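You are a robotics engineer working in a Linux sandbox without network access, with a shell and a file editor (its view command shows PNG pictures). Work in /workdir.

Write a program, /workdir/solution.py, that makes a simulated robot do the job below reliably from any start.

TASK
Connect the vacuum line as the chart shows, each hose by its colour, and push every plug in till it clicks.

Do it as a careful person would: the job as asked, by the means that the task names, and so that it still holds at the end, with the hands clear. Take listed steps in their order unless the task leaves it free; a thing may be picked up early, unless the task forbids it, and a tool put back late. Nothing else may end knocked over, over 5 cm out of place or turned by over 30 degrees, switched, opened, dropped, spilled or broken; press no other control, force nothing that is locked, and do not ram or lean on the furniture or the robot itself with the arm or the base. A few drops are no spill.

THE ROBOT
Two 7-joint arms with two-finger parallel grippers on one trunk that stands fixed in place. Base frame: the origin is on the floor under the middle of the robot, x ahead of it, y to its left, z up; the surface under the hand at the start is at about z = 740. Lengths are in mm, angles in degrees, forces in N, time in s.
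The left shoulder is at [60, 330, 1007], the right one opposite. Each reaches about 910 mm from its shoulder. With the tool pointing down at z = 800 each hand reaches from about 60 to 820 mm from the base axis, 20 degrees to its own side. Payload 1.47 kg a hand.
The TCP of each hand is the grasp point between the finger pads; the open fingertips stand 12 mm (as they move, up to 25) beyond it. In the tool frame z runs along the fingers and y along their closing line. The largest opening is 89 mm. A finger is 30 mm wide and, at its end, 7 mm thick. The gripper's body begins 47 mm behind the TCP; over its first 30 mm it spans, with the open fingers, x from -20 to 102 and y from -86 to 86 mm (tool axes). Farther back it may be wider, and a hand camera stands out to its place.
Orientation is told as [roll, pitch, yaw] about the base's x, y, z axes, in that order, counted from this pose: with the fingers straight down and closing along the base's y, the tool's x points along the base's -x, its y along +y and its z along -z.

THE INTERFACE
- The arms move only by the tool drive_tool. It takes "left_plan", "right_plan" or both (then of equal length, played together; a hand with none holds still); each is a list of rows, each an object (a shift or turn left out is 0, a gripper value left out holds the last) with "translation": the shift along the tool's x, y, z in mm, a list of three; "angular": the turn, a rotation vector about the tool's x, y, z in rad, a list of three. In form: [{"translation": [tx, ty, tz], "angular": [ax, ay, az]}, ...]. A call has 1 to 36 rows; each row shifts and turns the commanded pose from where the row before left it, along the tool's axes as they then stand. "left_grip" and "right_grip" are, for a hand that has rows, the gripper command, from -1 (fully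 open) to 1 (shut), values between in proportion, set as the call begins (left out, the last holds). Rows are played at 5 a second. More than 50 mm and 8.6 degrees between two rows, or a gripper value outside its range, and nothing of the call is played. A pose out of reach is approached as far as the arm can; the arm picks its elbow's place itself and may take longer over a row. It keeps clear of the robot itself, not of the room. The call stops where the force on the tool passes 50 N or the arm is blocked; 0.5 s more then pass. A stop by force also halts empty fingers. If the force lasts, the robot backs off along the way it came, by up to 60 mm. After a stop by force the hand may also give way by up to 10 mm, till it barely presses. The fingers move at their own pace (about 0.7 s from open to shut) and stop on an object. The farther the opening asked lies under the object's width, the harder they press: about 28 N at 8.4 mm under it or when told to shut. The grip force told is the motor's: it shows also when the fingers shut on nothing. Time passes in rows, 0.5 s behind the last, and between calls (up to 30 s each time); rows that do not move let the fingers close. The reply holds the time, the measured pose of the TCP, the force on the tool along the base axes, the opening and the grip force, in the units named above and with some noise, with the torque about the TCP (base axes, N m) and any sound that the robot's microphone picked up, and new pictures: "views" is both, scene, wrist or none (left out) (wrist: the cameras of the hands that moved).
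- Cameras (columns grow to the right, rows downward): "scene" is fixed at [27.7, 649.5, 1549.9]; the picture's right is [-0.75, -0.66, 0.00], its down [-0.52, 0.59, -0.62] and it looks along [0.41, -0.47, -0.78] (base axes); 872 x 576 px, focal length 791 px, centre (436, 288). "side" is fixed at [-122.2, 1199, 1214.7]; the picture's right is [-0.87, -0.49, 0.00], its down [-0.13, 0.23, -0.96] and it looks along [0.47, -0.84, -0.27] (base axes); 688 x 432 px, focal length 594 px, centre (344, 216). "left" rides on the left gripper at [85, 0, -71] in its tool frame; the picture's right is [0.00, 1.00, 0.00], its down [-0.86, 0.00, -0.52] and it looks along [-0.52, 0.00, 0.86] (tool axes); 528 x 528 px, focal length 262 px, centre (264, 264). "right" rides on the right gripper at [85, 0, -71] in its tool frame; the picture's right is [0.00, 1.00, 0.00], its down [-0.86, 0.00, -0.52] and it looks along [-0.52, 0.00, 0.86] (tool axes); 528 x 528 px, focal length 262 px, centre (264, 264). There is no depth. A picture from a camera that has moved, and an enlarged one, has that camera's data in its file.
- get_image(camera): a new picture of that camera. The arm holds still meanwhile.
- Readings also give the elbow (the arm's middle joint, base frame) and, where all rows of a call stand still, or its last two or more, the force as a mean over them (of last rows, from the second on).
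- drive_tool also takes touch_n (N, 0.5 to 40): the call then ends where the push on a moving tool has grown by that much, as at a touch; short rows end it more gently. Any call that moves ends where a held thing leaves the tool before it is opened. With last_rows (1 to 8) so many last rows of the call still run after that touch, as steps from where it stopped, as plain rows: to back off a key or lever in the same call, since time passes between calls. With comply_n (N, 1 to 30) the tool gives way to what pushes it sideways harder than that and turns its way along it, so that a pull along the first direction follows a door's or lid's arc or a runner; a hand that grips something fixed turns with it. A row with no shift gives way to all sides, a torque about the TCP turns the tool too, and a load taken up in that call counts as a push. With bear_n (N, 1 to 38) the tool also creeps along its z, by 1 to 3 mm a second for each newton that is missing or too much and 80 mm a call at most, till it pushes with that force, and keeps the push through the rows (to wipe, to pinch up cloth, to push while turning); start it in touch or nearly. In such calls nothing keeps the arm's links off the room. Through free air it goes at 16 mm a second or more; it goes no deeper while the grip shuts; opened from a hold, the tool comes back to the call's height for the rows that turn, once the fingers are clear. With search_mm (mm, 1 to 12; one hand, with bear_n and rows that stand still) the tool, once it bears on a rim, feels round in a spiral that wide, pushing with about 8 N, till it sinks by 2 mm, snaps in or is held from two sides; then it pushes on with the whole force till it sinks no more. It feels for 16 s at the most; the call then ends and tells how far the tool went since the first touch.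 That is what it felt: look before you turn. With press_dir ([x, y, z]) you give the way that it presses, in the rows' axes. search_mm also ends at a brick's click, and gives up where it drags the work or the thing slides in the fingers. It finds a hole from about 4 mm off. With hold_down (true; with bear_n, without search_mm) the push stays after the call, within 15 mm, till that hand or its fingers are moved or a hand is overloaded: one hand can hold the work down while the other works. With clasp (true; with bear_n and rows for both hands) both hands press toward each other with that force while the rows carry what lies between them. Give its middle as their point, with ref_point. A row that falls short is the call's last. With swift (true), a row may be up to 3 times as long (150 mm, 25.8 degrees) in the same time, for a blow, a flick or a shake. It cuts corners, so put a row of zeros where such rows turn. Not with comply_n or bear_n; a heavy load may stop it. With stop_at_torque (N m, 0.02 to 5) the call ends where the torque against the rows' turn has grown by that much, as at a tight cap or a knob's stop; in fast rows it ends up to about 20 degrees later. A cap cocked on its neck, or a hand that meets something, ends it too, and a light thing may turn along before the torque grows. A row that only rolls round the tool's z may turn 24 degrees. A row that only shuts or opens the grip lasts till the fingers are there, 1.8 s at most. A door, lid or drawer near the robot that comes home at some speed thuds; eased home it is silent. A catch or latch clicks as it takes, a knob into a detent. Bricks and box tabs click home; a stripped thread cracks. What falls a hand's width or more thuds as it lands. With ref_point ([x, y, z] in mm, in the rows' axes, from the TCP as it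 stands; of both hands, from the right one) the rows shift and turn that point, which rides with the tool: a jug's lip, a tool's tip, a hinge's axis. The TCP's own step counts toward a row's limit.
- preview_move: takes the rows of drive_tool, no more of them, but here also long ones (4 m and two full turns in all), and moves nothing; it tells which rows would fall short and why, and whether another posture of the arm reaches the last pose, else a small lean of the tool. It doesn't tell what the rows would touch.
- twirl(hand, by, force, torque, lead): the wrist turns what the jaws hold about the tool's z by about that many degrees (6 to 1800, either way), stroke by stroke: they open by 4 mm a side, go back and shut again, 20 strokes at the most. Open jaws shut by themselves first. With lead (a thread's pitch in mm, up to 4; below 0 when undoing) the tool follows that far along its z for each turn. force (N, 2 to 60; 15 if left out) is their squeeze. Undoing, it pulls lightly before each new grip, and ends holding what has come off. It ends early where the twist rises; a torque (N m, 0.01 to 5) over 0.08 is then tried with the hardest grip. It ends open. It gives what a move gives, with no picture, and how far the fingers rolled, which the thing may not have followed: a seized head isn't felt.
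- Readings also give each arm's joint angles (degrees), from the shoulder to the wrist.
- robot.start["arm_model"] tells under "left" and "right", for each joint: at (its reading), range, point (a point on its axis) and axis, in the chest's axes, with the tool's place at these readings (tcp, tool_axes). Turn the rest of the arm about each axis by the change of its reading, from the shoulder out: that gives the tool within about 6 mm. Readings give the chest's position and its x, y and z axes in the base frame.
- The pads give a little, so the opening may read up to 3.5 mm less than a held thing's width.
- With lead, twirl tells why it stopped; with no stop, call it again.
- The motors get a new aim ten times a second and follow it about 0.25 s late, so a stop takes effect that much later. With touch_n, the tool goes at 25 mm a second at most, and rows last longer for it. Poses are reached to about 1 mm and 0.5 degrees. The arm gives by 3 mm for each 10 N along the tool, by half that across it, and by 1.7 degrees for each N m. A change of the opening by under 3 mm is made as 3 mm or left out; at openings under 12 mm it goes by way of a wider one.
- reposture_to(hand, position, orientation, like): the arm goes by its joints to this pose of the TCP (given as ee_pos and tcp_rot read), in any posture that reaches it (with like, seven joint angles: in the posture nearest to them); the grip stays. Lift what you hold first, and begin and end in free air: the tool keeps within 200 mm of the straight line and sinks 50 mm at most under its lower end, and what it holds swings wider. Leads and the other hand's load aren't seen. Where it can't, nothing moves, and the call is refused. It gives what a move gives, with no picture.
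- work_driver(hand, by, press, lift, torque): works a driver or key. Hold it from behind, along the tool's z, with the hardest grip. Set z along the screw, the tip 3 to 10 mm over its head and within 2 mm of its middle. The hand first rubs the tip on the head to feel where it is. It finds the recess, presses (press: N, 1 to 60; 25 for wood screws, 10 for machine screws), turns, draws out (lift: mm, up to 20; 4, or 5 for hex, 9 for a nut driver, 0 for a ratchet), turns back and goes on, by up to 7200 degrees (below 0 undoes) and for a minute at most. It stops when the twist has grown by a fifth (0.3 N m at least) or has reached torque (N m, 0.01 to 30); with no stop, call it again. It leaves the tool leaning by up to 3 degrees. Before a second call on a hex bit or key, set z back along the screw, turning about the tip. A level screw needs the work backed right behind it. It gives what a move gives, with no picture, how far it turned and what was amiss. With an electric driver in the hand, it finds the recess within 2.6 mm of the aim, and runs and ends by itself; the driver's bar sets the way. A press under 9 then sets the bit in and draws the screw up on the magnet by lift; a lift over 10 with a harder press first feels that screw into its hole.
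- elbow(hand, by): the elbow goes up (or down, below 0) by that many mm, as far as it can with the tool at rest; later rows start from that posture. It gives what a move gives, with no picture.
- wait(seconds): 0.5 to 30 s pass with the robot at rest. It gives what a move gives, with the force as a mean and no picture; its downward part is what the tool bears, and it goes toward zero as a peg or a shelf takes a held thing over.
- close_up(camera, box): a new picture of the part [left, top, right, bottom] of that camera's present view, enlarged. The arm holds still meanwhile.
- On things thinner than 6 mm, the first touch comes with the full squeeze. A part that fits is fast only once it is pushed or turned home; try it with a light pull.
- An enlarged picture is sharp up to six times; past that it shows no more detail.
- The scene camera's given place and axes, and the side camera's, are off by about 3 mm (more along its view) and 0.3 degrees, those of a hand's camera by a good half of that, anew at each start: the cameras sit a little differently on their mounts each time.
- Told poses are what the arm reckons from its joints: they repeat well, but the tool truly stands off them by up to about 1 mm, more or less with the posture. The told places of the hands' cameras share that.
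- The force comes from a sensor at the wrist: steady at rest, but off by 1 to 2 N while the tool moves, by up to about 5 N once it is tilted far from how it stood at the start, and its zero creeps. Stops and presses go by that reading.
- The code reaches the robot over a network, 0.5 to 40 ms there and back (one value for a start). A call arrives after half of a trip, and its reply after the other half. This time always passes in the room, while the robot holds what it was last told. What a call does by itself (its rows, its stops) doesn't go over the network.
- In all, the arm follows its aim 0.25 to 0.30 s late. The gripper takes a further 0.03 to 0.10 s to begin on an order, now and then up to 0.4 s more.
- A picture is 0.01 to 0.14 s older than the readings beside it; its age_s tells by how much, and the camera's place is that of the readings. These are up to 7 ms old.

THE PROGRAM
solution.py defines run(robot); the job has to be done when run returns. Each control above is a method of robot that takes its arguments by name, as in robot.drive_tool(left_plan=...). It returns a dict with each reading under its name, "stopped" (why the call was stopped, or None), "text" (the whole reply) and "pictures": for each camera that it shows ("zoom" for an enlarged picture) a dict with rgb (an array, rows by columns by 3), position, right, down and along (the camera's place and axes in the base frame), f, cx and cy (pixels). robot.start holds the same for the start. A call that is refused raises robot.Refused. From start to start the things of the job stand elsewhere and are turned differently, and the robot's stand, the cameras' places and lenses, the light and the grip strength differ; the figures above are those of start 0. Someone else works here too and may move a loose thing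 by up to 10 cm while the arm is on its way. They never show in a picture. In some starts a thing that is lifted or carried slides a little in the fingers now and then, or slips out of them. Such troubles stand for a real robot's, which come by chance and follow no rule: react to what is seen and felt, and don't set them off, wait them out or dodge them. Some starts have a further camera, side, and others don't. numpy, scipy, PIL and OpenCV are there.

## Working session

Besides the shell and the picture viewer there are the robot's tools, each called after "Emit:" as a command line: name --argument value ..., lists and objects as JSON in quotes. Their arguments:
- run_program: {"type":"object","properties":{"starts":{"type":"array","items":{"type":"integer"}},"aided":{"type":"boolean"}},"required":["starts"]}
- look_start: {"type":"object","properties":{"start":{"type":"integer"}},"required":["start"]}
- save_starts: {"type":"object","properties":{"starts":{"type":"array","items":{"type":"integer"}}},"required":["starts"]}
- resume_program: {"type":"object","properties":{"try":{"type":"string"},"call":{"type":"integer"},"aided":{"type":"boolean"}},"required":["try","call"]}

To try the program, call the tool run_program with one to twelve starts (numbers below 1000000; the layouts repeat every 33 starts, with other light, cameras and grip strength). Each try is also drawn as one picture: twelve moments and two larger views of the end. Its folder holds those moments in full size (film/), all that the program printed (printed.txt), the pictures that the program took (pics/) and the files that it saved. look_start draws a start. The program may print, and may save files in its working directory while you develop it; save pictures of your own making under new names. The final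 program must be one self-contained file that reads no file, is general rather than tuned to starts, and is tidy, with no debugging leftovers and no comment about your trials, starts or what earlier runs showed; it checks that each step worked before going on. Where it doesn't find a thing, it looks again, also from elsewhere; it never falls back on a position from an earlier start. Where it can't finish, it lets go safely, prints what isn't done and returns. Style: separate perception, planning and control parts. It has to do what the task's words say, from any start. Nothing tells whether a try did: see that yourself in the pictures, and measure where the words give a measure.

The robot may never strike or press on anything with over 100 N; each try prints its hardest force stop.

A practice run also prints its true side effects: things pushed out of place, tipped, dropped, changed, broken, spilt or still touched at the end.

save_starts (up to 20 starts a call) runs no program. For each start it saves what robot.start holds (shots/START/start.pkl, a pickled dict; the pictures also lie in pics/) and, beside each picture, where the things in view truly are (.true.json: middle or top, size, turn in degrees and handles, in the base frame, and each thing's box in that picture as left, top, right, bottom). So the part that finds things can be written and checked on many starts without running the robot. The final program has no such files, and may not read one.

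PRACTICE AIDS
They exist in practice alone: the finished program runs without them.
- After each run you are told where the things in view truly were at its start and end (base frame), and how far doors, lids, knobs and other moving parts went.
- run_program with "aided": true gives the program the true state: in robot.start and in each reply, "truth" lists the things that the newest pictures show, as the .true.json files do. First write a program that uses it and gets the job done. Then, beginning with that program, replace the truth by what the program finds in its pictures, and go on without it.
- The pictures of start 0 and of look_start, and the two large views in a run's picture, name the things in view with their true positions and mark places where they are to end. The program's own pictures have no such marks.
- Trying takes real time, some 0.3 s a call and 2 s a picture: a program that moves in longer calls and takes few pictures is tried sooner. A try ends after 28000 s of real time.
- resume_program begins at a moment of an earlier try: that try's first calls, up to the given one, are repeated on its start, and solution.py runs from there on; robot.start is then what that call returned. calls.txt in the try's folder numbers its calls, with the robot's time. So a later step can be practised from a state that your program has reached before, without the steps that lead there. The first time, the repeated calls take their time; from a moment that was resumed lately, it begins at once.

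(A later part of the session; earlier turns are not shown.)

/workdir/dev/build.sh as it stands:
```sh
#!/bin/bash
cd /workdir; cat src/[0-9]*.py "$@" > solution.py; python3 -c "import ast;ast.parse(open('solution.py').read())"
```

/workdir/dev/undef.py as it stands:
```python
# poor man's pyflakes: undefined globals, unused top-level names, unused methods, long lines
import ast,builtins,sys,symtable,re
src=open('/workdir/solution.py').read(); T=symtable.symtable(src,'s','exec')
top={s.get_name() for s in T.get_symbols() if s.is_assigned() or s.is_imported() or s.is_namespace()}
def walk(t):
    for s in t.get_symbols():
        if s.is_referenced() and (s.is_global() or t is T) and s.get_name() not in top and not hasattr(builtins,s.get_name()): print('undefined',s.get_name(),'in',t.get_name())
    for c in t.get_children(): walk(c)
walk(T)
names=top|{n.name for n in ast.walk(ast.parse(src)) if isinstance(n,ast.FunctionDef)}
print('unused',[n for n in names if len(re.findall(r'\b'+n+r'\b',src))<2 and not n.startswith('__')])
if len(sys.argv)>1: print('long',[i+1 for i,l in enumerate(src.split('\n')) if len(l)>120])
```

View /workdir/runs/024_start115/film.png

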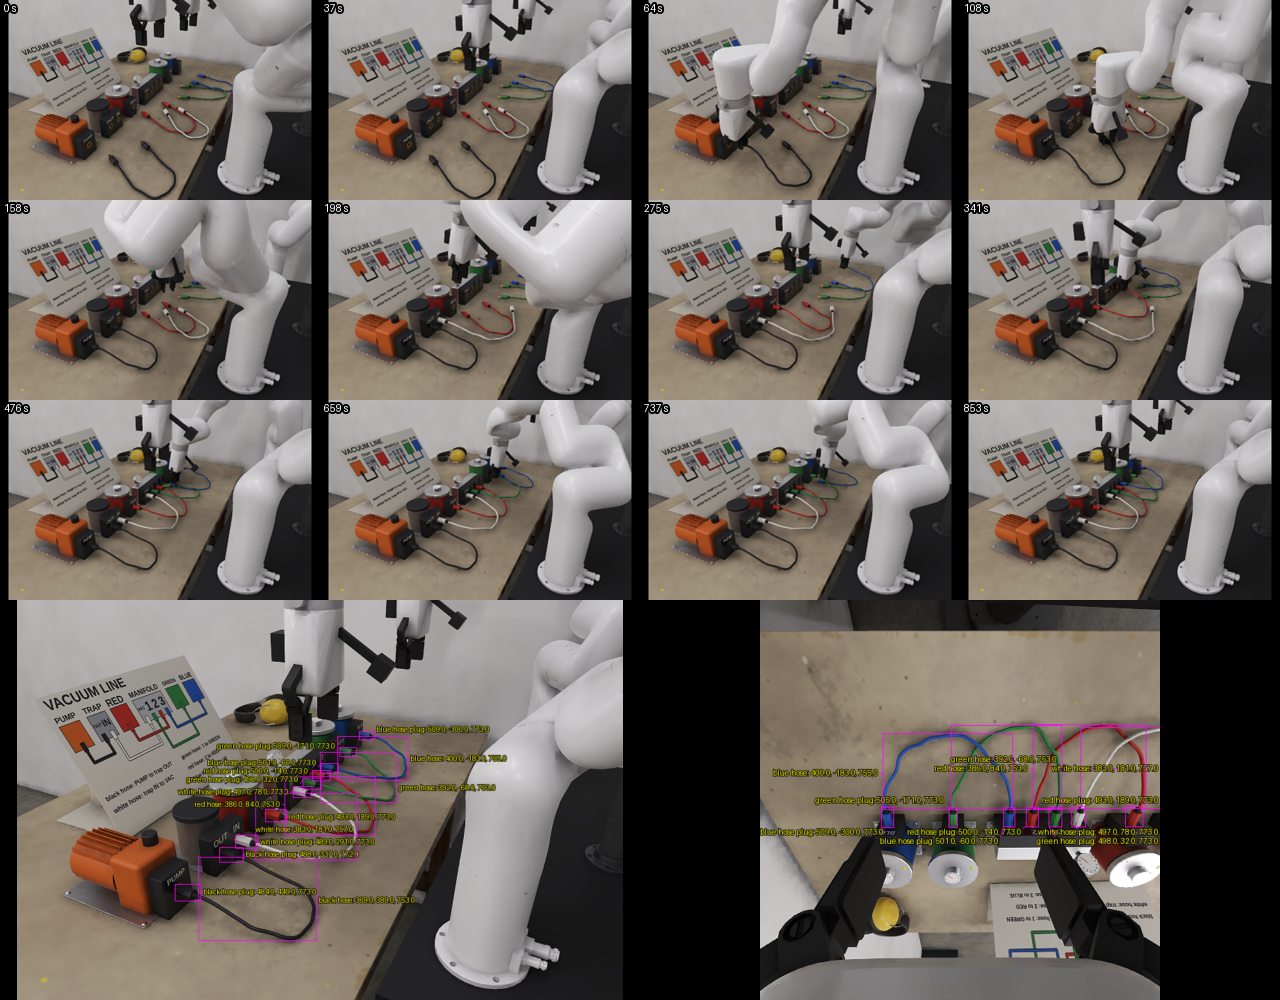

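```bash
cd /workdir && dev/build.sh && python3 dev/undef.py long; wc -l solution.py; sed -n 1,480p solution.py
```

```text
unused []
long []
1696 solution.py
"""Connect the vacuum line: every hose goes, by its colour, into the sockets that the chart gives it.

Perception  finds the sockets, the chart's wiring, the loose plugs and the held plug in the hand cameras' pictures.
Planning    chooses the next plug, the hold on it, and the hand and posture that bring it to its socket.
Control     moves the arms, checks each step by sight, touch and sound, and tries again after a setback.

Lengths are in mm, angles in degrees, forces in N, places in the robot's base frame unless told otherwise.
"""
from collections import Counter
from dataclasses import dataclass, replace
from functools import partial
from itertools import product

import cv2
import numpy as np
from scipy import ndimage
from scipy.optimize import least_squares
from scipy.spatial.transform import Rotation

COLOURS = ("black", "white", "green", "red", "blue")
BLACK, WHITE, GREEN, RED, BLUE, BRASS, BARE, UNSEEN = range(8)
SOCKET_COUNT = 2 * len(COLOURS)
UP = np.array([0.0, 0.0, 1.0])

# A plug is measured along its axis from its shoulder, the face of the body that carries the pin.
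BODY_LENGTH = 30.0
BODY_RADIUS = 8.3
PIN_LENGTH = 16.0
PIN_RADIUS = 3.8
BOOT_LENGTH = 10.0
BOOT_RADII = (5.2, 3.7)
HOSE_RADIUS = 3.0
HOSE_LENGTH = 385.0

# A socket shows as a brass ring on a device's upright panel.
RING_OUTER = 10.5
RING_INNER = 6.0
SOCKET_HEIGHT = 39.5    # over the bench
NOMINAL_BENCH = 740.0   # only for the first look; the bench's height is then seen and felt

FINGER_WIDTH = 30.0
FINGER_THICKNESS = 7.0
FINGERTIP = 24.8        # how far the nearly shut fingers reach beyond the TCP
FULL_OPENING = 89.0
FINGERS_DOWN = np.diag([-1.0, 1.0, -1.0])


def heading(yaw):
    """The level unit vector at this angle from straight ahead."""
    return np.array([np.cos(np.radians(yaw)), np.sin(np.radians(yaw)), 0.0])


def yaw_of(vector):
    return float(np.degrees(np.arctan2(vector[1], vector[0])))


def wrap(angle):
    return (angle + 180.0) % 360.0 - 180.0


def unit(vectors):
    return vectors / np.linalg.norm(vectors, axis=-1, keepdims=True)


def frame(yaw, pitch=0.0):
    """Axes (as columns) whose x points along the yaw and is raised by the pitch."""
    return Rotation.from_euler("xyz", [0.0, -pitch, yaw], degrees=True).as_matrix()


@dataclass
class Pose:
    """A place with three axes (the columns of a rotation matrix)."""
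    place: np.ndarray
    axes: np.ndarray

    def apply(self, points):
        return np.asarray(points, float) @ self.axes.T + self.place

    def local(self, points):
        return (np.asarray(points, float) - self.place) @ self.axes

    def inverse(self):
        return Pose(-self.place @ self.axes, self.axes.T)

    def moved(self, shift):
        return Pose(self.place + shift, self.axes)

    def turned(self, point, axis, angle):
        """This pose turned about the axis through the point."""
        turn = Rotation.from_rotvec(axis * angle, degrees=True).as_matrix()
        return Pose(point - turn @ point, turn) @ self

    def __matmul__(self, other):
        return Pose(self.apply(other.place), self.axes @ other.axes)


def tool_pose(place, yaw, lean=0.0):
    """The tool with its camera trailing, heading along the yaw, the fingers leaning forward."""
    return Pose(np.array(place, float), frame(yaw, lean) @ FINGERS_DOWN)


def lean_of(tool):
    """How far the fingers lean forward."""
    return np.degrees(np.arcsin(-tool.axes[2, 0]))


# ======================================================================================
# Perception
# ======================================================================================

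# ---- pictures and edges

class View:
    """A picture with its camera. `offset` corrects the camera's place, along its own axes."""

    def __init__(self, picture, offset=(0.0, 0.0, 0.0)):
        self.rgb = np.asarray(picture["rgb"], np.float32)
        axes = np.column_stack([picture[name] for name in ("right", "down", "along")])
        self.camera = Pose(np.asarray(picture["position"], float) + axes @ offset, axes)
        self.focal = picture["f"]
        self.centre = np.array([picture["cx"], picture["cy"]]) - 0.5

    def project(self, points):
        local = self.camera.local(points)
        return self.centre + self.focal * local[..., :2] / np.maximum(local[..., 2:], 1.0)

    def rays(self, pixels):
        flat = (np.asarray(pixels, float) - self.centre) / self.focal
        return unit(np.concatenate([flat, np.ones_like(flat[..., :1])], -1) @ self.camera.axes.T)

    def on_plane(self, pixels, point, normal):
        """Where the rays through the pixels meet a plane."""
        rays = self.rays(pixels)
        return self.camera.place + rays * (((point - self.camera.place) @ normal) / (rays @ normal))[..., None]

    def scale(self, point):
        """Pixels per mm at this point."""
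        return self.focal / self.camera.local(point)[2]

    def shows(self, points, margin=0.0):
        pixels = self.project(points)
        return ((pixels >= margin) & (pixels <= np.array(self.rgb.shape[1::-1]) - 1 - margin)).all(-1)


def smooth(image, sigma):
    return cv2.GaussianBlur(np.asarray(image, np.float32), (0, 0), sigma)


def sample(image, pixels):
    return ndimage.map_coordinates(image, [pixels[..., 1], pixels[..., 0]], order=1, mode="nearest")


@dataclass
class Outline:
    """Points on the rim of a model, with the rim's direction and a direction out of the model."""
    points: np.ndarray
    along: np.ndarray
    outward: np.ndarray

    @staticmethod
    def edge(start, end, outward, count=8):
        points = np.linspace(start, end, count)
        return Outline(points, np.tile(unit(points[-1] - points[0]), (count, 1)),
                       np.tile(np.asarray(outward, float), (count, 1)))

    @staticmethod
    def join(parts):
        return Outline(*(np.concatenate([getattr(part, name) for part in parts])
                         for name in ("points", "along", "outward")))


def fit_outline(view, signal, outline, place, spread, reaches, contrast):
    """Fit a model's rim to the places where `signal` drops by about `contrast` or more.

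    `place(values, points)` puts model points into the base frame; the values start at zero and are
    expected within `spread`. Edges are sought within each of `reaches` (mm) in turn.
    Returns the values and which rim points lie on an edge.
    """
    spread = np.asarray(spread, float)
    values = np.zeros(len(spread))
    for reach in reaches:
        scale = view.scale(place(values, outline.points).mean(0))
        pixels = view.project(place(values, outline.points))
        along, outward = (view.project(place(values, outline.points + 0.1 * way)) - pixels
                          for way in (outline.along, outline.outward))
        normals = unit(along[:, ::-1] * [1, -1])
        normals *= np.sign((normals * outward).sum(1))[:, None]

        span = max(2.0, reach * scale)
        steps = np.arange(-span - 3, span + 3.01, 0.25)
        profiles = sample(signal, pixels[:, None] + steps[:, None] * normals[:, None])
        drops = -16 * ndimage.gaussian_filter1d(profiles, 5, order=1)
        rising = np.diff(drops) >= 0
        peaks = np.pad(rising[:, :-1] & ~rising[:, 1:], ((0, 0), (1, 1))) & (abs(steps) <= span)
        merit = peaks * np.tanh(np.maximum(drops, 0) / contrast / 2) * (1 - 0.4 * (steps / span) ** 2)
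        best = merit.argmax(1)
        rows = np.arange(len(best))
        weights = np.clip(peaks[rows, best] * drops[rows, best] / contrast, 0, 1) ** 2
        edges = pixels + steps[best, None] * normals
        noise = max(0.6, 0.15 * span)

        def misses(trial):
            return ((view.project(place(trial, outline.points)) - edges) * normals).sum(1) / noise

        def residuals(trial):
            miss = misses(trial)
            return np.r_[weights * np.sign(miss) * np.sqrt(np.log1p(miss ** 2)), trial / spread]

        values = least_squares(residuals, values, x_scale=spread, max_nfev=20).x
    return values, (weights > 0.4) & (abs(misses(values)) < 2)


def finger_outline(opening):
    """The rim of the wide open fingers as their own camera sees it, in the tool's frame."""
    parts = []
    for side in (-1, 1):
        inner, outer = side * opening / 2, side * (opening / 2 + FINGER_THICKNESS)
        parts += [Outline.edge([15.1, inner + 3.5 * side, 10.6], [15.1, outer - side, 10.6], [0, 0, 1], 6),
                  Outline.edge([15.1, outer, 7.6], [15.1, outer, -2.4], [0, side, 0]),
                  Outline.edge([10, inner, 10.9], [-12, inner, 10.9], [0, -side, 0]),
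                  Outline.edge([-14.9, inner, 5.6], [-14.9, inner, -18.4], [0, -side, 0])]
    return Outline.join(parts)


def camera_offset(views, tool, opening):
    """How far a hand camera sits off its told place, from where its own open fingers show.

    The views differ in background, so the brightest value of each pixel leaves only the fingers dark.
    `tool` is the tool's pose at the last view. Returns None if the fingers don't stand out.
    """
    view = views[-1]
    darkness = -np.max([each.rgb.mean(2) for each in views], 0)
    offset, found = fit_outline(view, darkness, finger_outline(opening),
                                lambda shift, points: tool.apply(points) - view.camera.axes @ shift,
                                (4, 4, 4), (5, 3, 1.5, 1), 25)
    return offset if found.mean() > 0.6 else None


# ---- the sockets

def amber(rgb):
    """How strongly each pixel has the yellow-brown of brass pins and socket rings."""
    return np.minimum(rgb[..., 0], 1.6 * rgb[..., 1]) - 1.3 * rgb[..., 2]


def ring_outline():
    """Both rims of a socket ring whose axis is x."""
    angles = np.linspace(0, 2 * np.pi, 40, endpoint=False)
    radial = np.column_stack([0 * angles, np.cos(angles), np.sin(angles)])
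    along = np.cross([1, 0, 0], radial)
    return Outline.join([Outline(RING_OUTER * radial, along, radial), Outline(RING_INNER * radial, along, -radial)])


def fit_ring(view, guess, yaw, depth_spread, reaches=(2, 1, 0.5)):
    """The middle of the socket ring near `guess`, and the share of its rim that shows."""
    sight = unit(guess - view.camera.place)
    side = unit(np.cross(UP, sight))
    ways = np.array([side, np.cross(sight, side), sight])
    axes = frame(yaw)
    values, found = fit_outline(view, amber(view.rgb), ring_outline(),
                                lambda shift, points: points @ axes.T + guess + shift @ ways,
                                (5, 5, depth_spread), reaches, 10)
    return guess + values @ ways, found.mean()


def find_ring(view, guess, yaw):
    """The middle of the empty socket near `guess` in a view from close by, or None."""
    for aside, up in product((0, -5, 5), repeat=2):
        middle, share = fit_ring(view, guess + frame(yaw) @ [0, aside, up], yaw, 6, (4, 3, 2, 1, 0.5))
        if share > 0.6 and np.linalg.norm(middle - guess) < 15:
            return middle
    return None


def find_rings(view, yaw):
    """The middles of all empty socket rings in a view; their distance is judged by their size."""
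    hue, saturation, value = cv2.split(cv2.cvtColor(smooth(view.rgb, 0.8) / 255, cv2.COLOR_RGB2HSV))
    mask = ((hue > 24) & (hue < 56) & (saturation > 0.55) & (value > 0.12)).astype(np.uint8)
    contours, nesting = cv2.findContours(mask, cv2.RETR_CCOMP, cv2.CHAIN_APPROX_NONE)
    rings = []
    for index, contour in enumerate(contours):
        if nesting[0, index, 2] < 0 or len(contour) < 20:
            continue
        pixels = contour[:, 0].astype(float)
        guess = view.on_plane(cv2.fitEllipse(contour)[0], (NOMINAL_BENCH + SOCKET_HEIGHT) * UP, UP)
        if not 100 < view.camera.local(guess)[2] < 1200:
            continue
        radii = np.linalg.norm(view.on_plane(pixels, guess, heading(yaw)) - guess, axis=1) / RING_OUTER
        if radii.min() > 0.5 and radii.max() < 1.6:
            middle, share = fit_ring(view, guess, yaw, 40)
            if share > 0.6:
                rings.append(middle)
    return rings


class Bench:
    """The row of sockets from left to right, the way into them, the bench top and its depth before them.

    Its pose is at the foot of the panels, in the middle of the row: x into the sockets, y to the left.
    """

    def __init__(self, rings, yaw, top):
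        self.rings, self.yaw, self.top = rings, yaw, top
        self.depth = np.inf
        self.pose = Pose(np.r_[(rings[0, :2] + rings[-1, :2]) / 2, top], frame(yaw))
        self.row = self.pose.local(rings)[:, 1]

    def point(self, place, height=BODY_RADIUS):
        """The point in the base frame that lies over a place in the bench's frame."""
        return self.pose.apply([*place, height])

    def with_top(self, top, views):
        """This bench as the views show it once its height is known."""
        bench = find_bench(views, self.yaw, top)
        if bench is None or len(bench.rings) != len(self.rings):
            bench = Bench(self.rings + (top - self.top) * UP, self.yaw, top)
        bench.depth = self.depth
        return bench


def find_bench(views, yaw=0.0, top=None):
    """The sockets that stand in one level row, from several views; None if there is no such row."""
    sightings = [(view.camera.place, ring) for view in views for ring in find_rings(view, yaw)]
    if len(sightings) < 3:
        return None
    eyes, rings = (np.array(part) for part in zip(*sightings))
    height = np.median(rings[:, 2]) if top is None else top + SOCKET_HEIGHT
    rings = eyes + (rings - eyes) * ((height - eyes[:, 2]) / (rings - eyes)[:, 2])[:, None]

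    lines = [abs((rings - a) @ unit(np.cross(b - a, UP))) < 12
             for a in rings for b in rings if b[1] - a[1] > 80]
    if not lines:
        return None
    rings = rings[max(lines, key=np.sum)]
    rings = rings[np.argsort(-rings[:, 1])]
    sockets = np.array([group.mean(0) for group in np.split(rings, np.nonzero(np.diff(rings[:, 1]) < -22)[0] + 1)])
    slope = np.polyfit(sockets[:, 1], sockets[:, 0], 1)[0]
    return Bench(sockets, -np.degrees(np.arctan(slope)), height - SOCKET_HEIGHT)


# ---- the chart

def find_diagram(view):
    """The pixels of the chart's red, green and blue boxes and a box's size; None if they don't show."""
    rgb = smooth(view.rgb, 1)
    blobs = []
    for channel in range(3):
        mask = (rgb[..., channel] > 1.25 * np.delete(rgb, channel, 2).max(2) + 8).astype(np.uint8)
        solid = cv2.morphologyEx(mask, cv2.MORPH_OPEN, np.ones((11, 11)))
        _, _, stats, middles = cv2.connectedComponentsWithStats(solid)
        blobs.append([(middle, np.sqrt(area)) for (_, _, width, height, area), middle in zip(stats[1:], middles[1:])
                      if area > 0.4 * max(width, height) ** 2])
    rows = []
    for boxes in product(*blobs):
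        middles, sizes = (np.array(part) for part in zip(*boxes))
        length, bend = np.linalg.svd(middles - middles.mean(0))[1] / sizes.mean()
        if length < 8:
            rows.append((bend + np.ptp(sizes) / sizes.mean(), middles, sizes.mean()))
    flaw, middles, size = min(rows, key=lambda row: row[0], default=(np.inf, None, None))
    return (middles, size) if flaw < 0.5 else None


def lines_crossed(line, size):
    """The colour of each mark along a scan line, None for one that is no drawn hose. A box is `size` long."""
    ratios = line / (ndimage.percentile_filter(line, 72, (2 * size, 1)) + 0.1)
    inked = ndimage.binary_closing(abs(ratios - 1).max(1) > 0.06, np.ones(size // 10))
    colours = []
    for (run,) in ndimage.find_objects(ndimage.label(inked)[0]):
        ink = ratios[(run.start + run.stop) // 2]
        if not 0.1 * size < run.stop - run.start < 0.4 * size:
            colours.append(None)
        elif np.ptp(ink) > 0.2:
            colours.append((RED, GREEN, BLUE)[ink.argmax()])
        else:
            colours.append(BLACK if ink.mean() < 0.45 else WHITE if ink.mean() > 0.85 else None)
    return colours


def read_chart(view, middles, size):
    """The colours of the hoses where they leave the chart's row of boxes, from left to right; or None."""
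    middle = middles.mean(0)
    rightward, downward = np.linalg.svd(middles - middle)[2]
    rightward = rightward * -np.sign((view.rays(middle + rightward) - view.rays(middle))[1])
    downward = downward * -np.sign((view.rays(middle + downward) - view.rays(middle))[2])
    steps = np.arange(-10, 10, 0.02)
    rgb = smooth(view.rgb, 0.6)
    votes = Counter()
    for drop, slant in product(np.arange(0.6, 1.2, 0.05), (-0.02, 0.0, 0.02)):
        pixels = middle + size * (steps[:, None] * (rightward + slant * downward) + drop * downward)
        line = np.column_stack([sample(rgb[..., channel], pixels) for channel in range(3)])
        colours = lines_crossed(line, 50)
        readings = [tuple(colours[first:first + SOCKET_COUNT]) for first in range(len(colours))]
        votes.update(reading for reading in readings
                     if all(reading.count(colour) == 2 for colour in range(len(COLOURS))))
    return next((reading for reading, count in votes.items() if count >= max(3, 0.7 * sum(votes.values()))), None)


# ---- the loose plugs

LINE_STEP = 4.0         # between the points of a traced hose
CLEAR_PLUG = 0.95       # the score of a plug that shows beyond doubt


def classify(rgb, bench_colour):
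    """The label of each pixel. Tints are taken against the bench's own, so light and shade drop out."""
    ratios = rgb / bench_colour
    light = ratios.mean(2)
    red, green, blue = np.moveaxis(ratios, 2, 0) / (light + 0.04)
    plain = (abs(blue - red) < 0.08) & (abs(green - red) < 0.06) & (light > 0.4)
    shade = light / ((smooth(light * plain, 10) + 0.01) / (smooth(plain, 10) + 0.01))
    greyness = np.clip(blue - red, 0, 0.25)
    tests = {RED: red - np.maximum(green, blue) > 0.25 + np.maximum(green - blue, 0),
             BRASS: np.minimum(red, green) - blue > 0.25,
             BLUE: blue - np.maximum(red, green) > 0.45,
             GREEN: green - np.maximum(red, blue) > 0.13,
             BLACK: shade < 0.42 + 1.6 * greyness,
             WHITE: shade > 1.4 - 2.4 * greyness}
    labels = np.select(list(tests.values()), list(tests), BARE).astype(np.uint8)
    solid = sum(cv2.morphologyEx((labels == label).astype(np.uint8), cv2.MORPH_OPEN, np.ones((3, 3)))
                for label in range(UNSEEN))
    return labels[tuple(ndimage.distance_transform_edt(solid == 0, return_distances=False, return_indices=True))]


class Map:
    """One view redrawn from above and labelled, at a pixel per mm. Its places are in the bench's frame."""
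    CORNER = np.array([-420, -620])
    SHAPE = (422, 1240)

    def __init__(self, view, bench):
        self.view, self.bench = view, bench
        self.eye = bench.pose.local(view.camera.place)
        self.places = np.moveaxis(np.indices(self.SHAPE), 0, 2) + self.CORNER
        points = bench.pose.apply(np.dstack([self.places, np.full(self.SHAPE, BODY_RADIUS)]))
        seen = view.shows(points) & (self.places[..., 0] < 0) & (self.places[..., 0] > -bench.depth)
        sharp = smooth(view.rgb, max(0.3, 0.4 * view.focal / self.eye[2]))
        self.rgb = cv2.remap(sharp, view.project(points).astype(np.float32), None, cv2.INTER_LINEAR)
        open_bench = seen & (abs(self.places[..., 0] + 150) < 130)
        self.labels = np.full(self.SHAPE, UNSEEN, np.uint8)
        if open_bench.any():
            window = ndimage.find_objects(seen.astype(int))[0]
            self.labels[window] = classify(self.rgb[window], np.median(self.rgb[open_bench], 0))
            self.labels[~seen] = UNSEEN

    def at(self, image, places):
        """The values of a map-sized image at these places."""
        cells = np.clip(np.rint(places - self.CORNER).astype(int), 0, np.array(self.SHAPE) - 1)
        return image[cells[..., 0], cells[..., 1]]

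    def lowered(self, place, height):
        """Where a thing shows that is at this height over the place."""
        return self.eye[:2] + (place - self.eye[:2]) * (self.eye[2] - BODY_RADIUS) / (self.eye[2] - height)

    def raised(self, mask, height):
        """Where the things in the mask stand if they are at this height over the bench."""
        scale = (self.eye[2] - height) / (self.eye[2] - BODY_RADIUS)
        row, column = (self.eye[:2] - self.CORNER) * (1 - scale)
        shrink = np.array([[scale, 0, column], [0, scale, row]])
        return cv2.warpAffine(mask.astype(np.uint8), shrink, self.SHAPE[::-1]) > 0


def bench_depth(plans):
    """How far the bench top reaches from the panels: up to where most of a map's row gets darker."""
    light = np.hstack([plan.rgb.mean(2) for plan in plans])
    seen = np.hstack([plan.labels != UNSEEN for plan in plans])
    both = seen[:-6] & seen[6:]
    share = (both & (light[:-6] < 0.85 * light[6:])).sum(1) / (both.sum(1) + 50)
    return -(share.argmax() + 6.0 + Map.CORNER[0]) if share.max() > 0.3 else np.inf


def bare_spot(plan, near):
    """A place far from all hoses and close to `near`, above all in its distance from the panels."""
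    bare = np.minimum(ndimage.distance_transform_edt(plan.labels == BARE), 70)
    away = np.linalg.norm((plan.places - near) * [4, 1], axis=2)
    return plan.places.reshape(-1, 2)[(bare - away / 8).argmax()]


def patch(along, across, step=3.0):
    """Points that cover a rectangle given by its two spans."""
    axes = [np.linspace(low, high, int((high - low) / step + 1.5)) for low, high in (along, across)]
    return np.stack(np.meshgrid(*axes), -1).reshape(-1, 2)
```

```bash
cd /workdir && sed -n 481,900p solution.py
```

```text
def laid(points, places, yaws):
    """Flat points turned by each of the yaws and put at each of the places."""
    angles = np.radians(np.asarray(yaws, float))[..., None]
    turned = [points[:, 0] * np.cos(angles) - points[:, 1] * np.sin(angles),
              points[:, 0] * np.sin(angles) + points[:, 1] * np.cos(angles)]
    return np.stack(turned, -1) + np.asarray(places, float)[..., None, :]


@dataclass(eq=False)
class Plug:
    """A loose plug in the map that shows it: the place of its shoulder and the way it points."""
    plan: Map
    colour: int
    place: np.ndarray
    yaw: float
    score: float = 0.0

    def along(self, distance):
        """The places on its axis that lie this far ahead of the shoulder."""
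        return self.place + np.multiply.outer(distance, heading(self.yaw)[:2])

    def is_in(self, socket):
        """Whether this is rather the sight of a plug that sticks in the socket."""
        rear = self.plan.lowered([-BODY_LENGTH - 4, self.plan.bench.row[socket]], SOCKET_HEIGHT)
        tail = self.along(-BODY_LENGTH - np.arange(0, 21, 5))
        return np.linalg.norm(tail - rear, axis=1).min() < 14 and abs(self.yaw) < 30


def plug_pattern(colour):
    """A plug seen from above: points about its body's middle, and what each label there says for a plug."""
    end = BODY_LENGTH / 2
    parts = [(patch((1 - end, end - 1), (-7.5, 7.5)), {colour: 1.0, BARE: -1.5, BRASS: -0.5}),
             (patch((end + 3, end + PIN_LENGTH - 2), (-2, 2), 2), {BRASS: 0.35, BARE: -0.3, colour: -0.35}),
             (-patch((end + 3, end + BOOT_LENGTH - 1), (-2, 2), 2), {BLACK: 0.2, BARE: -0.3, BRASS: -0.3}),
             (-patch((end + BOOT_LENGTH + 3, end + BOOT_LENGTH + 20), (-1, 1), 2), {colour: 0.25, BARE: -0.2})]
    for side in (-1, 1):
        parts.append((patch((-end, end), (11, 15)) * [1, side], {colour: -0.4}))
        parts += [(patch((end + 3, end + 12), (6, 9)) * [way, side], {colour: -0.25}) for way in (-1, 1)]
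    votes = [np.tile([vote.get(label, 0) / len(points) for label in range(UNSEEN + 1)], (len(points), 1))
             for points, vote in parts]
    return np.concatenate([points for points, _ in parts]), np.concatenate(votes)


def fit_plug(plan, colour, middle):
    """The plug of this colour that best fits the map with its body near `middle`."""
    points, votes = plug_pattern(colour)
    yaw = 0.0
    for reach, step, turn, turn_step in ((12, 3, 180, 10), (3, 1, 8, 2), (1, 0.5, 2, 1)):
        places = middle + patch((-reach, reach), (-reach, reach), step)
        yaws = yaw + np.arange(-turn, turn + 0.1, turn_step)
        scores = votes[np.arange(len(points)), plan.at(plan.labels, laid(points, places[:, None], yaws))].sum(-1)
        best = np.argwhere(scores >= scores.max() - 0.02) if step < 3 else np.argwhere(scores == scores.max())[:1]
        middle, yaw = places[best[:, 0]].mean(0), yaws[best[:, 1]].mean()
    return Plug(plan, colour, middle + BODY_LENGTH / 2 * heading(yaw)[:2], wrap(yaw), scores.max())


def hidden_plugs(plan, colour):
    """Where a hose of this colour runs in between the devices, its plug is supposed to lie just beyond."""
    places, yaws = patch((-3, -3), plan.bench.row[[-1, 0]] + [-120, 120], 2), np.arange(-64, 65, 4)

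    def share(span, aside, *labels):
        return plan.at(np.isin(plan.labels, labels), laid(patch(span, (aside, aside)), places[:, None], yaws)).mean(-1)

    shares = share((-6, 0), 0, colour, BLACK) * share((-70, 0), 0, colour) - share((-70, 0), 13, colour)
    return [Plug(plan, colour, places[place] + BODY_LENGTH * heading(yaws[yaw])[:2], yaws[yaw], shares[place, yaw] / 2)
            for place, yaw in np.argwhere(shares > 0.7)]


def find_plugs(plan, colour):
    """The loose plugs of one colour in a map, the clearest first."""
    own = plan.labels == colour
    bulk = smooth(own, 6) - smooth(own, 20)
    peaks = np.argwhere((bulk > 0.25) & (bulk == ndimage.maximum_filter(bulk, 19)))
    peaks = peaks[np.argsort(-bulk[tuple(peaks.T)])][:12]
    plugs = [fit_plug(plan, colour, peak + Map.CORNER) for peak in peaks]
    return distinct([plug for plug in plugs if plug.score > 0.55] + hidden_plugs(plan, colour))


def distinct(plugs):
    """Of sightings at one place, only the clearest."""
    kept = []
    for plug in sorted(plugs, key=lambda plug: -plug.score):
        middle = plug.along(-BODY_LENGTH / 2)
        if all(np.linalg.norm(other.along(np.linspace(-BODY_LENGTH - 10, 10, 12)) - middle, axis=1).min() > 13
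               for other in kept):
            kept.append(plug)
    return kept


def trace_hose(plug, length=160.0):
    """The middle line of a plug and its hose as far as it shows: points from the shoulder backward."""
    plan = plug.plan
    support = smooth((plan.labels == plug.colour) * 1.0 - (plan.labels == BARE), 1.5)
    turns = np.arange(-12.0, 13.0, 3.0)
    lines = plug.along(-np.arange(LINE_STEP / 2, BODY_LENGTH + BOOT_LENGTH, LINE_STEP))[None]
    known = lines.shape[1]
    yaws, scores = np.array([plug.yaw + 180]), np.zeros(1)
    for _ in range(int(length / LINE_STEP)):
        yaws = np.add.outer(yaws, turns).ravel()
        lines = lines.repeat(len(turns), 0)
        ends = laid(np.array([[LINE_STEP, 0]]), lines[:, -1], yaws)
        scores = np.subtract.outer(scores, (turns / 20) ** 2).ravel() + plan.at(support, ends[:, 0])
        order = np.argsort(-scores)
        states = np.column_stack([ends[:, 0] // 1.5, yaws // 3])[order]
        kept = order[np.sort(np.unique(states, axis=0, return_index=True)[1])[:200]]
        lines, yaws, scores = np.hstack([lines, ends])[kept], yaws[kept], scores[kept]
    return lines[0, :known + np.cumsum(np.r_[0, plan.at(support, lines[0, known:]) - 0.15]).argmax()]


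def free_room(plug, line, raised_colours):
    """For each place of the plug's map, the way to the nearest thing other than this plug and its hose.

    It is negative inside a thing. Hoses of the raised colours hang from a socket, so they may
    be anywhere along the line of sight up to the socket's height.
    """
    plan = plug.plan

    def near(points, radius):
        cells = np.rint(points - Map.CORNER).astype(np.int32)[:, ::-1]
        return cv2.polylines(np.zeros(Map.SHAPE, np.uint8), [cells], False, 1, int(2 * radius)) > 0

    labels = plan.labels.copy()
    body = near(plug.along([-3, 3 - BODY_LENGTH]), BODY_RADIUS + 6)
    labels[(labels == plug.colour) & (body | near(line, HOSE_RADIUS + 4))] = BARE
    labels[(labels == BLACK) & near(plug.along([-BODY_LENGTH, -BODY_LENGTH - BOOT_LENGTH]), 9)] = BARE
    labels[(labels == BRASS) & near(plug.along([0, PIN_LENGTH]), PIN_RADIUS + 4)] = BARE
    _, blobs, stats, _ = cv2.connectedComponentsWithStats((labels != BARE).astype(np.uint8))
    taken = (labels != BARE) & (stats[blobs, cv2.CC_STAT_AREA] > 70)
    hanging = taken & np.isin(labels, raised_colours)
    for height, reach in ((19, 200), (30, 150), (SOCKET_HEIGHT, 110)):
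        taken |= plan.raised(hanging, height) & (plan.places[..., 0] > -reach)
    outside, inside = (cv2.distanceTransform(mask.astype(np.uint8), cv2.DIST_L2, 5) for mask in (~taken, taken))
    return outside - inside


# ---- a plug from close by

def plug_edges():
    """The edges of a plug that show from behind and above, in its own frame: points and their directions."""
    def rim(x, radius, angle):
        return np.array([x, radius * np.sin(np.radians(angle)), radius * np.cos(np.radians(angle))])

    corner, rear, end = BODY_RADIUS / np.cos(np.pi / 8), -BODY_LENGTH, -BODY_LENGTH - BOOT_LENGTH
    edges = [(rim(0, corner, angle), rim(0, corner, angle + 45), 12) for angle in (-67.5, -22.5, 22.5)]
    edges += [(rim(rear, corner - 0.3, angle), rim(rear, corner - 0.3, angle + 45), 5)
              for angle in (-157.5, -67.5, -22.5, 22.5, 112.5)]
    edges += [(rim(x, radius, angle), rim(x, radius, angle + 30), count) for angle in range(-90, 90, 30)
              for x, radius, count in ((rear, BOOT_RADII[0], 3), (end, HOSE_RADIUS, 2))]
    edges += [(rim(rear, BOOT_RADII[0], angle), rim(end, BOOT_RADII[1], angle), 5) for angle in (-97, 97)]
    edges += [(rim(rear, corner, angle), rim(0, corner, angle), 5) for angle in (-22.5, 22.5)]
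    return (np.concatenate([np.linspace(a, b, 2 * count + 1)[1::2] for a, b, count in edges]),
            np.concatenate([np.tile(unit(b - a), (count, 1)) for a, b, count in edges]))


def fit_plug_pose(view, expected, reach, spread):
    """The pose of a plug seen from close by, and how well its edges show (0 to 1).

    It is sought within `reach` of the expected pose and thought likely within `spread`;
    both give the shift ahead, to the left and up, and the angle by which the pin is raised.
    """
    image = smooth(np.sqrt(view.rgb + 4), 0.25 * view.scale(expected.place))
    slopes = np.gradient(image, axis=1) + 1j * np.gradient(image, axis=0)
    power = (abs(slopes) ** 2).sum(2)
    grain = (slopes ** 2).sum(2) / (power + 2 * np.sqrt(power * np.median(power)) + 3 * np.median(power))
    points, directions = plug_edges()

    def axes_of(values):
        return expected.axes @ Rotation.from_rotvec(np.outer(values[:, 3], [0, -1, 0]), degrees=True).as_matrix()

    def rate(values, grain):
        axes, places = axes_of(values).transpose(0, 2, 1), expected.apply(values[:, None, :3])
        pixels = view.project(points @ axes + places)
        normals = unit(view.project((points + directions) @ axes + places) - pixels) @ [1j, -1]
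        shown = (sample(grain, pixels) * normals.conj() ** 2).real.mean(1)
        return shown, shown - 0.02 * np.log1p(((values / spread) ** 2)).sum(1)

    steps = np.array([1.0, 0.6, 1.0, 3.0])
    counts = (np.asarray(reach) / steps).astype(int)
    values = steps * np.array(list(product(*(range(-count, count + 1) for count in counts))))
    blur = 0.3 * view.scale(expected.place)
    blurred = 1.5 * (smooth(grain.real, blur) + 1j * smooth(grain.imag, blur))
    merit = np.concatenate([rate(batch, blurred)[1] for batch in np.array_split(values, len(values) // 500 + 1)])
    nudges = np.array(list(product(*((-1, 0, 1) if count else (0,) for count in counts))))
    for kept, share in ((30, 0.4), (8, 0.2), (2, 0.1)):
        values = (values[np.argsort(-merit)[:kept], None] + share * steps * nudges).reshape(-1, 4)
        shown, merit = rate(values, grain)
    best = merit.argmax()
    return Pose(expected.apply(values[best, :3]), axes_of(values)[best]), shown[best]


def find_held_plug(view, expected):
    """The pose of the plug between the fingers, or None if none shows there."""
    pose, shown = fit_plug_pose(view, expected, reach=(18, 0.7, 15, 33), spread=(3, 1, 1, 10))
    return pose if shown > 0.3 else None


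def plug_colour(view, pose):
    """The colour of a plug by its rear face, compared with its black boot; None if that leaves any doubt."""
    def mean_colour(x, radius):
        angles = np.radians(np.arange(-80, 81, 5))
        pixels = view.project(pose.apply([(x, radius * np.sin(angle), radius * np.cos(angle)) for angle in angles]))
        return np.median([sample(channel, pixels) for channel in cv2.split(smooth(view.rgb, 1))], 1) + 5

    face, boot = mean_colour(-BODY_LENGTH, BODY_RADIUS - 1.4), mean_colour(-BODY_LENGTH - 5, np.mean(BOOT_RADII))
    tint, light = face.max() / np.median(face), face.mean() / boot.mean()
    if tint > 1.2:
        return (RED, GREEN, BLUE)[face.argmax()] if tint > 1.5 else None
    return BLACK if light < 2 else WHITE if light > 4 else None


def plug_gap(view, ring, yaw):
    """How far the plug in the socket at `ring` stands out from its seat, or None if no plug shows there."""
    expected = Pose(ring - 5 * heading(yaw), frame(yaw))
    pose, shown = fit_plug_pose(view, expected, reach=(9, 4, 0, 0), spread=(30, 10, 1, 1))
    return (ring - pose.place) @ heading(yaw) if shown > 0.3 and find_ring(view, ring, yaw) is None else None


# ======================================================================================
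# Planning
# ======================================================================================

BEST_HOLD = 22.0        # how far behind its shoulder a plug is best held for the push
LAST_HOLD = 30.0        # and how far at the most
HOSE_HOLD = 62.0        # and where its bare hose is held
ENOUGH_ROOM = 3.5       # around the fingers where they close
ELBOW_ROOM = 80.0       # how far beyond the ends of the socket row an elbow is free to go
HOVER_HEIGHT = 220.0    # of the TCP over the bench: clear of all the devices
CARRY_HEIGHT = 54.0     # of a held plug's underside: over the plugs that are in
LEANS = (8, 13, 18, 23, 28)     # of the fingers toward the panels
ROLLS = (0, -8, 8, -16, 16)     # of the tool about a plug's pin


# ---- the arms

class Kinematics:
    """One arm's geometry, from the model that the robot tells."""
    SHOULDER, ELBOW, WRIST = 0, 3, 5

    def __init__(self, model, chest):
        self.rest = np.array(model["at"], float)
        self.low, self.high = np.array(model["range"], float).T
        self.points = chest.apply(model["point"])
        self.axes = np.array(model["axis"], float) @ chest.axes.T
        self.tool = chest @ Pose(np.array(model["tcp"], float), np.array(model["tool_axes"], float).T)
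        self.shoulder, elbow, wrist = self.points[[self.SHOULDER, self.ELBOW, self.WRIST]]
        self.sense = np.sign(self.axes[self.SHOULDER, 2])   # one arm is the mirror image of the other
        self.length = np.linalg.norm(elbow - self.shoulder) + np.linalg.norm(wrist - elbow)
        self.wrist_in_tool = self.tool.local(wrist)

    def forward(self, joints):
        """The tool's pose, and the place and the axis of each joint."""
        turns = Rotation.from_rotvec(self.axes * np.radians(joints - self.rest)[:, None]).as_matrix()
        part, places, axes = Pose(np.zeros(3), np.eye(3)), [], []
        for turn, point, axis in zip(turns, self.points, self.axes):
            places.append(part.apply(point))
            axes.append(part.axes @ axis)
            part = part @ Pose(point - turn @ point, turn)
        return part @ self.tool, np.array(places), np.array(axes)

    def elbow(self, joints):
        return self.forward(joints)[1][self.ELBOW]

    def spare_reach(self, tool):
        """How much farther the arm could stretch at this pose of the tool."""
        shoulder = tool.local(self.shoulder)
        across = np.hypot(*shoulder[:2]) - np.hypot(*self.wrist_in_tool[:2])
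        return self.length - np.hypot(across, shoulder[2] - self.wrist_in_tool[2])

    def spare_turn(self, postures):
        """How near any joint comes to an end of its range."""
        return np.minimum(postures - self.low, self.high - postures).min()

    def bearing(self, place):
        """The yaw at which a place lies from the shoulder."""
        return yaw_of(place - self.shoulder)

    def solve(self, tool, swing=0.0):
        """The posture for a pose of the tool with the elbow up and swung this far to the left; or None."""
        def residuals(joints):
            pose, places, _ = self.forward(joints)
            left = (places[self.ELBOW] - self.shoulder) @ heading(self.bearing(places[self.WRIST]) + 90)
            return np.r_[pose.place - tool.place, 200 * (pose.axes - tool.axes).ravel(), 0.1 * (left - swing)]

        bearing, twist, facing = self.sense * np.array([self.bearing(tool.place), np.clip(swing, -70, 70),
                                                        yaw_of(tool.axes[:, 0])])
        guess = [bearing + twist, 0.25 * abs(swing), -twist, 100, 0, 80, bearing - facing]
        fit = least_squares(residuals, guess, max_nfev=60)
        joints = wrap(fit.x)
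        if abs(joints[2]) > 110:    # the shoulder gives the same posture when it is turned over
            joints[:3] = wrap(joints[:3] * [1, -1, 1] + [180, 0, 180])
        return joints if np.linalg.norm(fit.fun) < 2 and self.spare_turn(joints) > 3 else None

    def follow(self, joints, targets):
        """The postures on the straight ways from pose to pose: the arm turns its joints as little as can be."""
        postures = [joints]
        for target, steps in product(targets, range(6, 0, -1)):
            tool, places, axes = self.forward(postures[-1])
            way = np.r_[target.place - tool.place, Rotation.from_matrix(target.axes @ tool.axes.T).as_rotvec()]
            jacobian = np.hstack([np.cross(axes, tool.place - places), axes]).T
            postures.append(postures[-1] + np.degrees(np.linalg.pinv(jacobian) @ way) / steps)
        return np.array(postures)


# ---- poses and routes

def grasp_pose(point, yaw, lean, floor):
    """The tool with its fingers on both sides of `point` and their lowest corner on `floor`."""
    axes = tool_pose(point, yaw, lean).axes
    height = floor - (axes @ [FINGER_WIDTH / 2, 0, FINGERTIP])[2]
    front = (axes @ [-FINGER_WIDTH / 2, 0, FINGERTIP]) @ heading(yaw)
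    place = point + (FINGER_WIDTH / 2 - front) * heading(yaw)
    return Pose(np.array([place[0], place[1], height]), axes)


def aiming_pose(held, tip, yaw):
    """The tool with the pin of a plug at `tip`, as level as may be. `held` is the plug in the tool's frame."""
    level = np.degrees(np.arctan2(held.axes[2, 0], -held.axes[0, 0]))
    pose = tool_pose(tip, yaw, np.clip(level, LEANS[0] - 6, LEANS[-1] + 6))
    return pose.moved(tip - (pose @ held).apply([PIN_LENGTH, 0, 0]))


def hover_pose(kinematics, point, yaw, bench):
    """High over a point, with the camera as nearly straight above it as the arm's reach allows."""
    above = np.array([point[0], point[1], bench.top + HOVER_HEIGHT])
    poses = [tool_pose(above + ahead * heading(yaw), yaw, lean)
             for ahead, lean in ((50, 0), (25, 0), (0, 0), (0, 10), (0, 20), (-30, 25))]
    return next((pose for pose in poses if kinematics.spare_reach(pose) > 15), poses[-1])


def relaxed_pose(kinematics, place, yaw, lean=0.0):
    """A pose at `place`, as near to this yaw as the wrist rolls with the elbow up, and its posture."""
    bearing = kinematics.bearing(place)
    pose = tool_pose(place, bearing - kinematics.sense * max(kinematics.sense * (bearing - yaw), 12), lean)
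    return pose, kinematics.solve(pose)


@dataclass
class Route:
    """How an arm takes a plug and brings it to its socket without running a joint to its end."""
    hand: str
    lean: float
    hover: Pose
    joints: np.ndarray
    cost: float


def awkwardness(kinematics, postures, bench):
    """The cost of a run of postures.

    A joint at its end makes the arm throw its elbow out, and beside the bench there may be a wall.
    """
    places = bench.pose.local([kinematics.shoulder] + [kinematics.elbow(joints) for joints in postures[::3]])
    out = abs(places[:, 1]).max() - max(np.ptp(bench.row) / 2 + ELBOW_ROOM, abs(places[0, 1]) + 10)
    spare = kinematics.spare_turn(postures)
    if spare < 3:
        return np.inf
    return 0.02 * abs(np.diff(postures, axis=0)).sum() + max(0.0, 20 - spare) ** 2 / 3 + max(0.0, out / 10) ** 2


def best_roll(kinematics, bench, postures, push, pin, rolls):
    """The least cost of going on from these postures to a push, and the roll about the pin that gives it."""
    inward = heading(bench.yaw)
    options = []
    for roll in rolls:
        rolled = push.turned(pin, inward, roll)
        onward = kinematics.follow(postures[-1], [rolled.moved(25 * UP - 35 * inward), rolled, rolled.moved(70 * UP)])
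        cost = 0.4 * abs(roll) + awkwardness(kinematics, np.vstack([postures, onward]), bench)
        options.append((cost if kinematics.spare_reach(rolled) > 5 else np.inf, roll))
    return min(options)


def plan_routes(arms, bench, leans, rolls, start, start_yaw, goal, goal_yaw):
    """The ways to carry something from `start` to `goal`, push on there and rise again."""
    routes = []
    for hand, kinematics in arms.items():
        hover = hover_pose(kinematics, start, start_yaw, bench)
        for lean in leans:
            take = grasp_pose(start, start_yaw, lean, bench.top)
            push = grasp_pose(goal + 15 * heading(goal_yaw), goal_yaw, lean, goal[2] - BODY_RADIUS)
            spare = min(kinematics.spare_reach(take), kinematics.spare_reach(push))
            if spare > 8:
                break
        else:
            continue
        for swing in range(-180, 181, 30):
            joints = kinematics.solve(hover, swing)
            if joints is not None:
                taking = kinematics.follow(joints, [take.moved(150 * UP), take, take.moved(CARRY_HEIGHT * UP)])
                cost, _ = best_roll(kinematics, bench, taking, push, goal, rolls)
                routes.append(Route(hand, lean, hover, joints, cost + lean + 0.08 * abs(swing) - 0.03 * spare))
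    return [route for route in routes if route.cost < np.inf]


# ---- holds

def safe_leans(place, yaw, filled):
    """The leans at which the hand, down on the bench, keeps off the devices and the plugs at `filled`."""
    knuckles = laid(patch((-20, 18), (-42, 42), 6), place, yaw)
    if any(((knuckles[:, 0] > -BODY_LENGTH - BOOT_LENGTH) & (abs(knuckles[:, 1] - y) < 11)).any() for y in filled):
        return []
    corners = [(-15, 22, FINGERTIP, -3), (15, 22, FINGERTIP, -3), (-20, 70, -47, -3),
               (-38, 45, -80, 8), (120, 70, -47, -3)]
    points, limits = np.hsplit(np.vstack([corners, np.multiply(corners, [1, -1, 1, 1])]), [3])
    return [lean for lean in LEANS if (grasp_pose(np.r_[place, 0], yaw, lean, 0).apply(points)[:, :1] < limits).all()]


@dataclass
class Hold:
    """Where the fingers can close on a plug or its hose, `back` behind the shoulder, in the bench's frame.

    If there is too little room for them to come down there, they do so at `landing`.
    """
    back: float
    place: np.ndarray
    yaw: float
    width: float
    room: float
    leans: list
```

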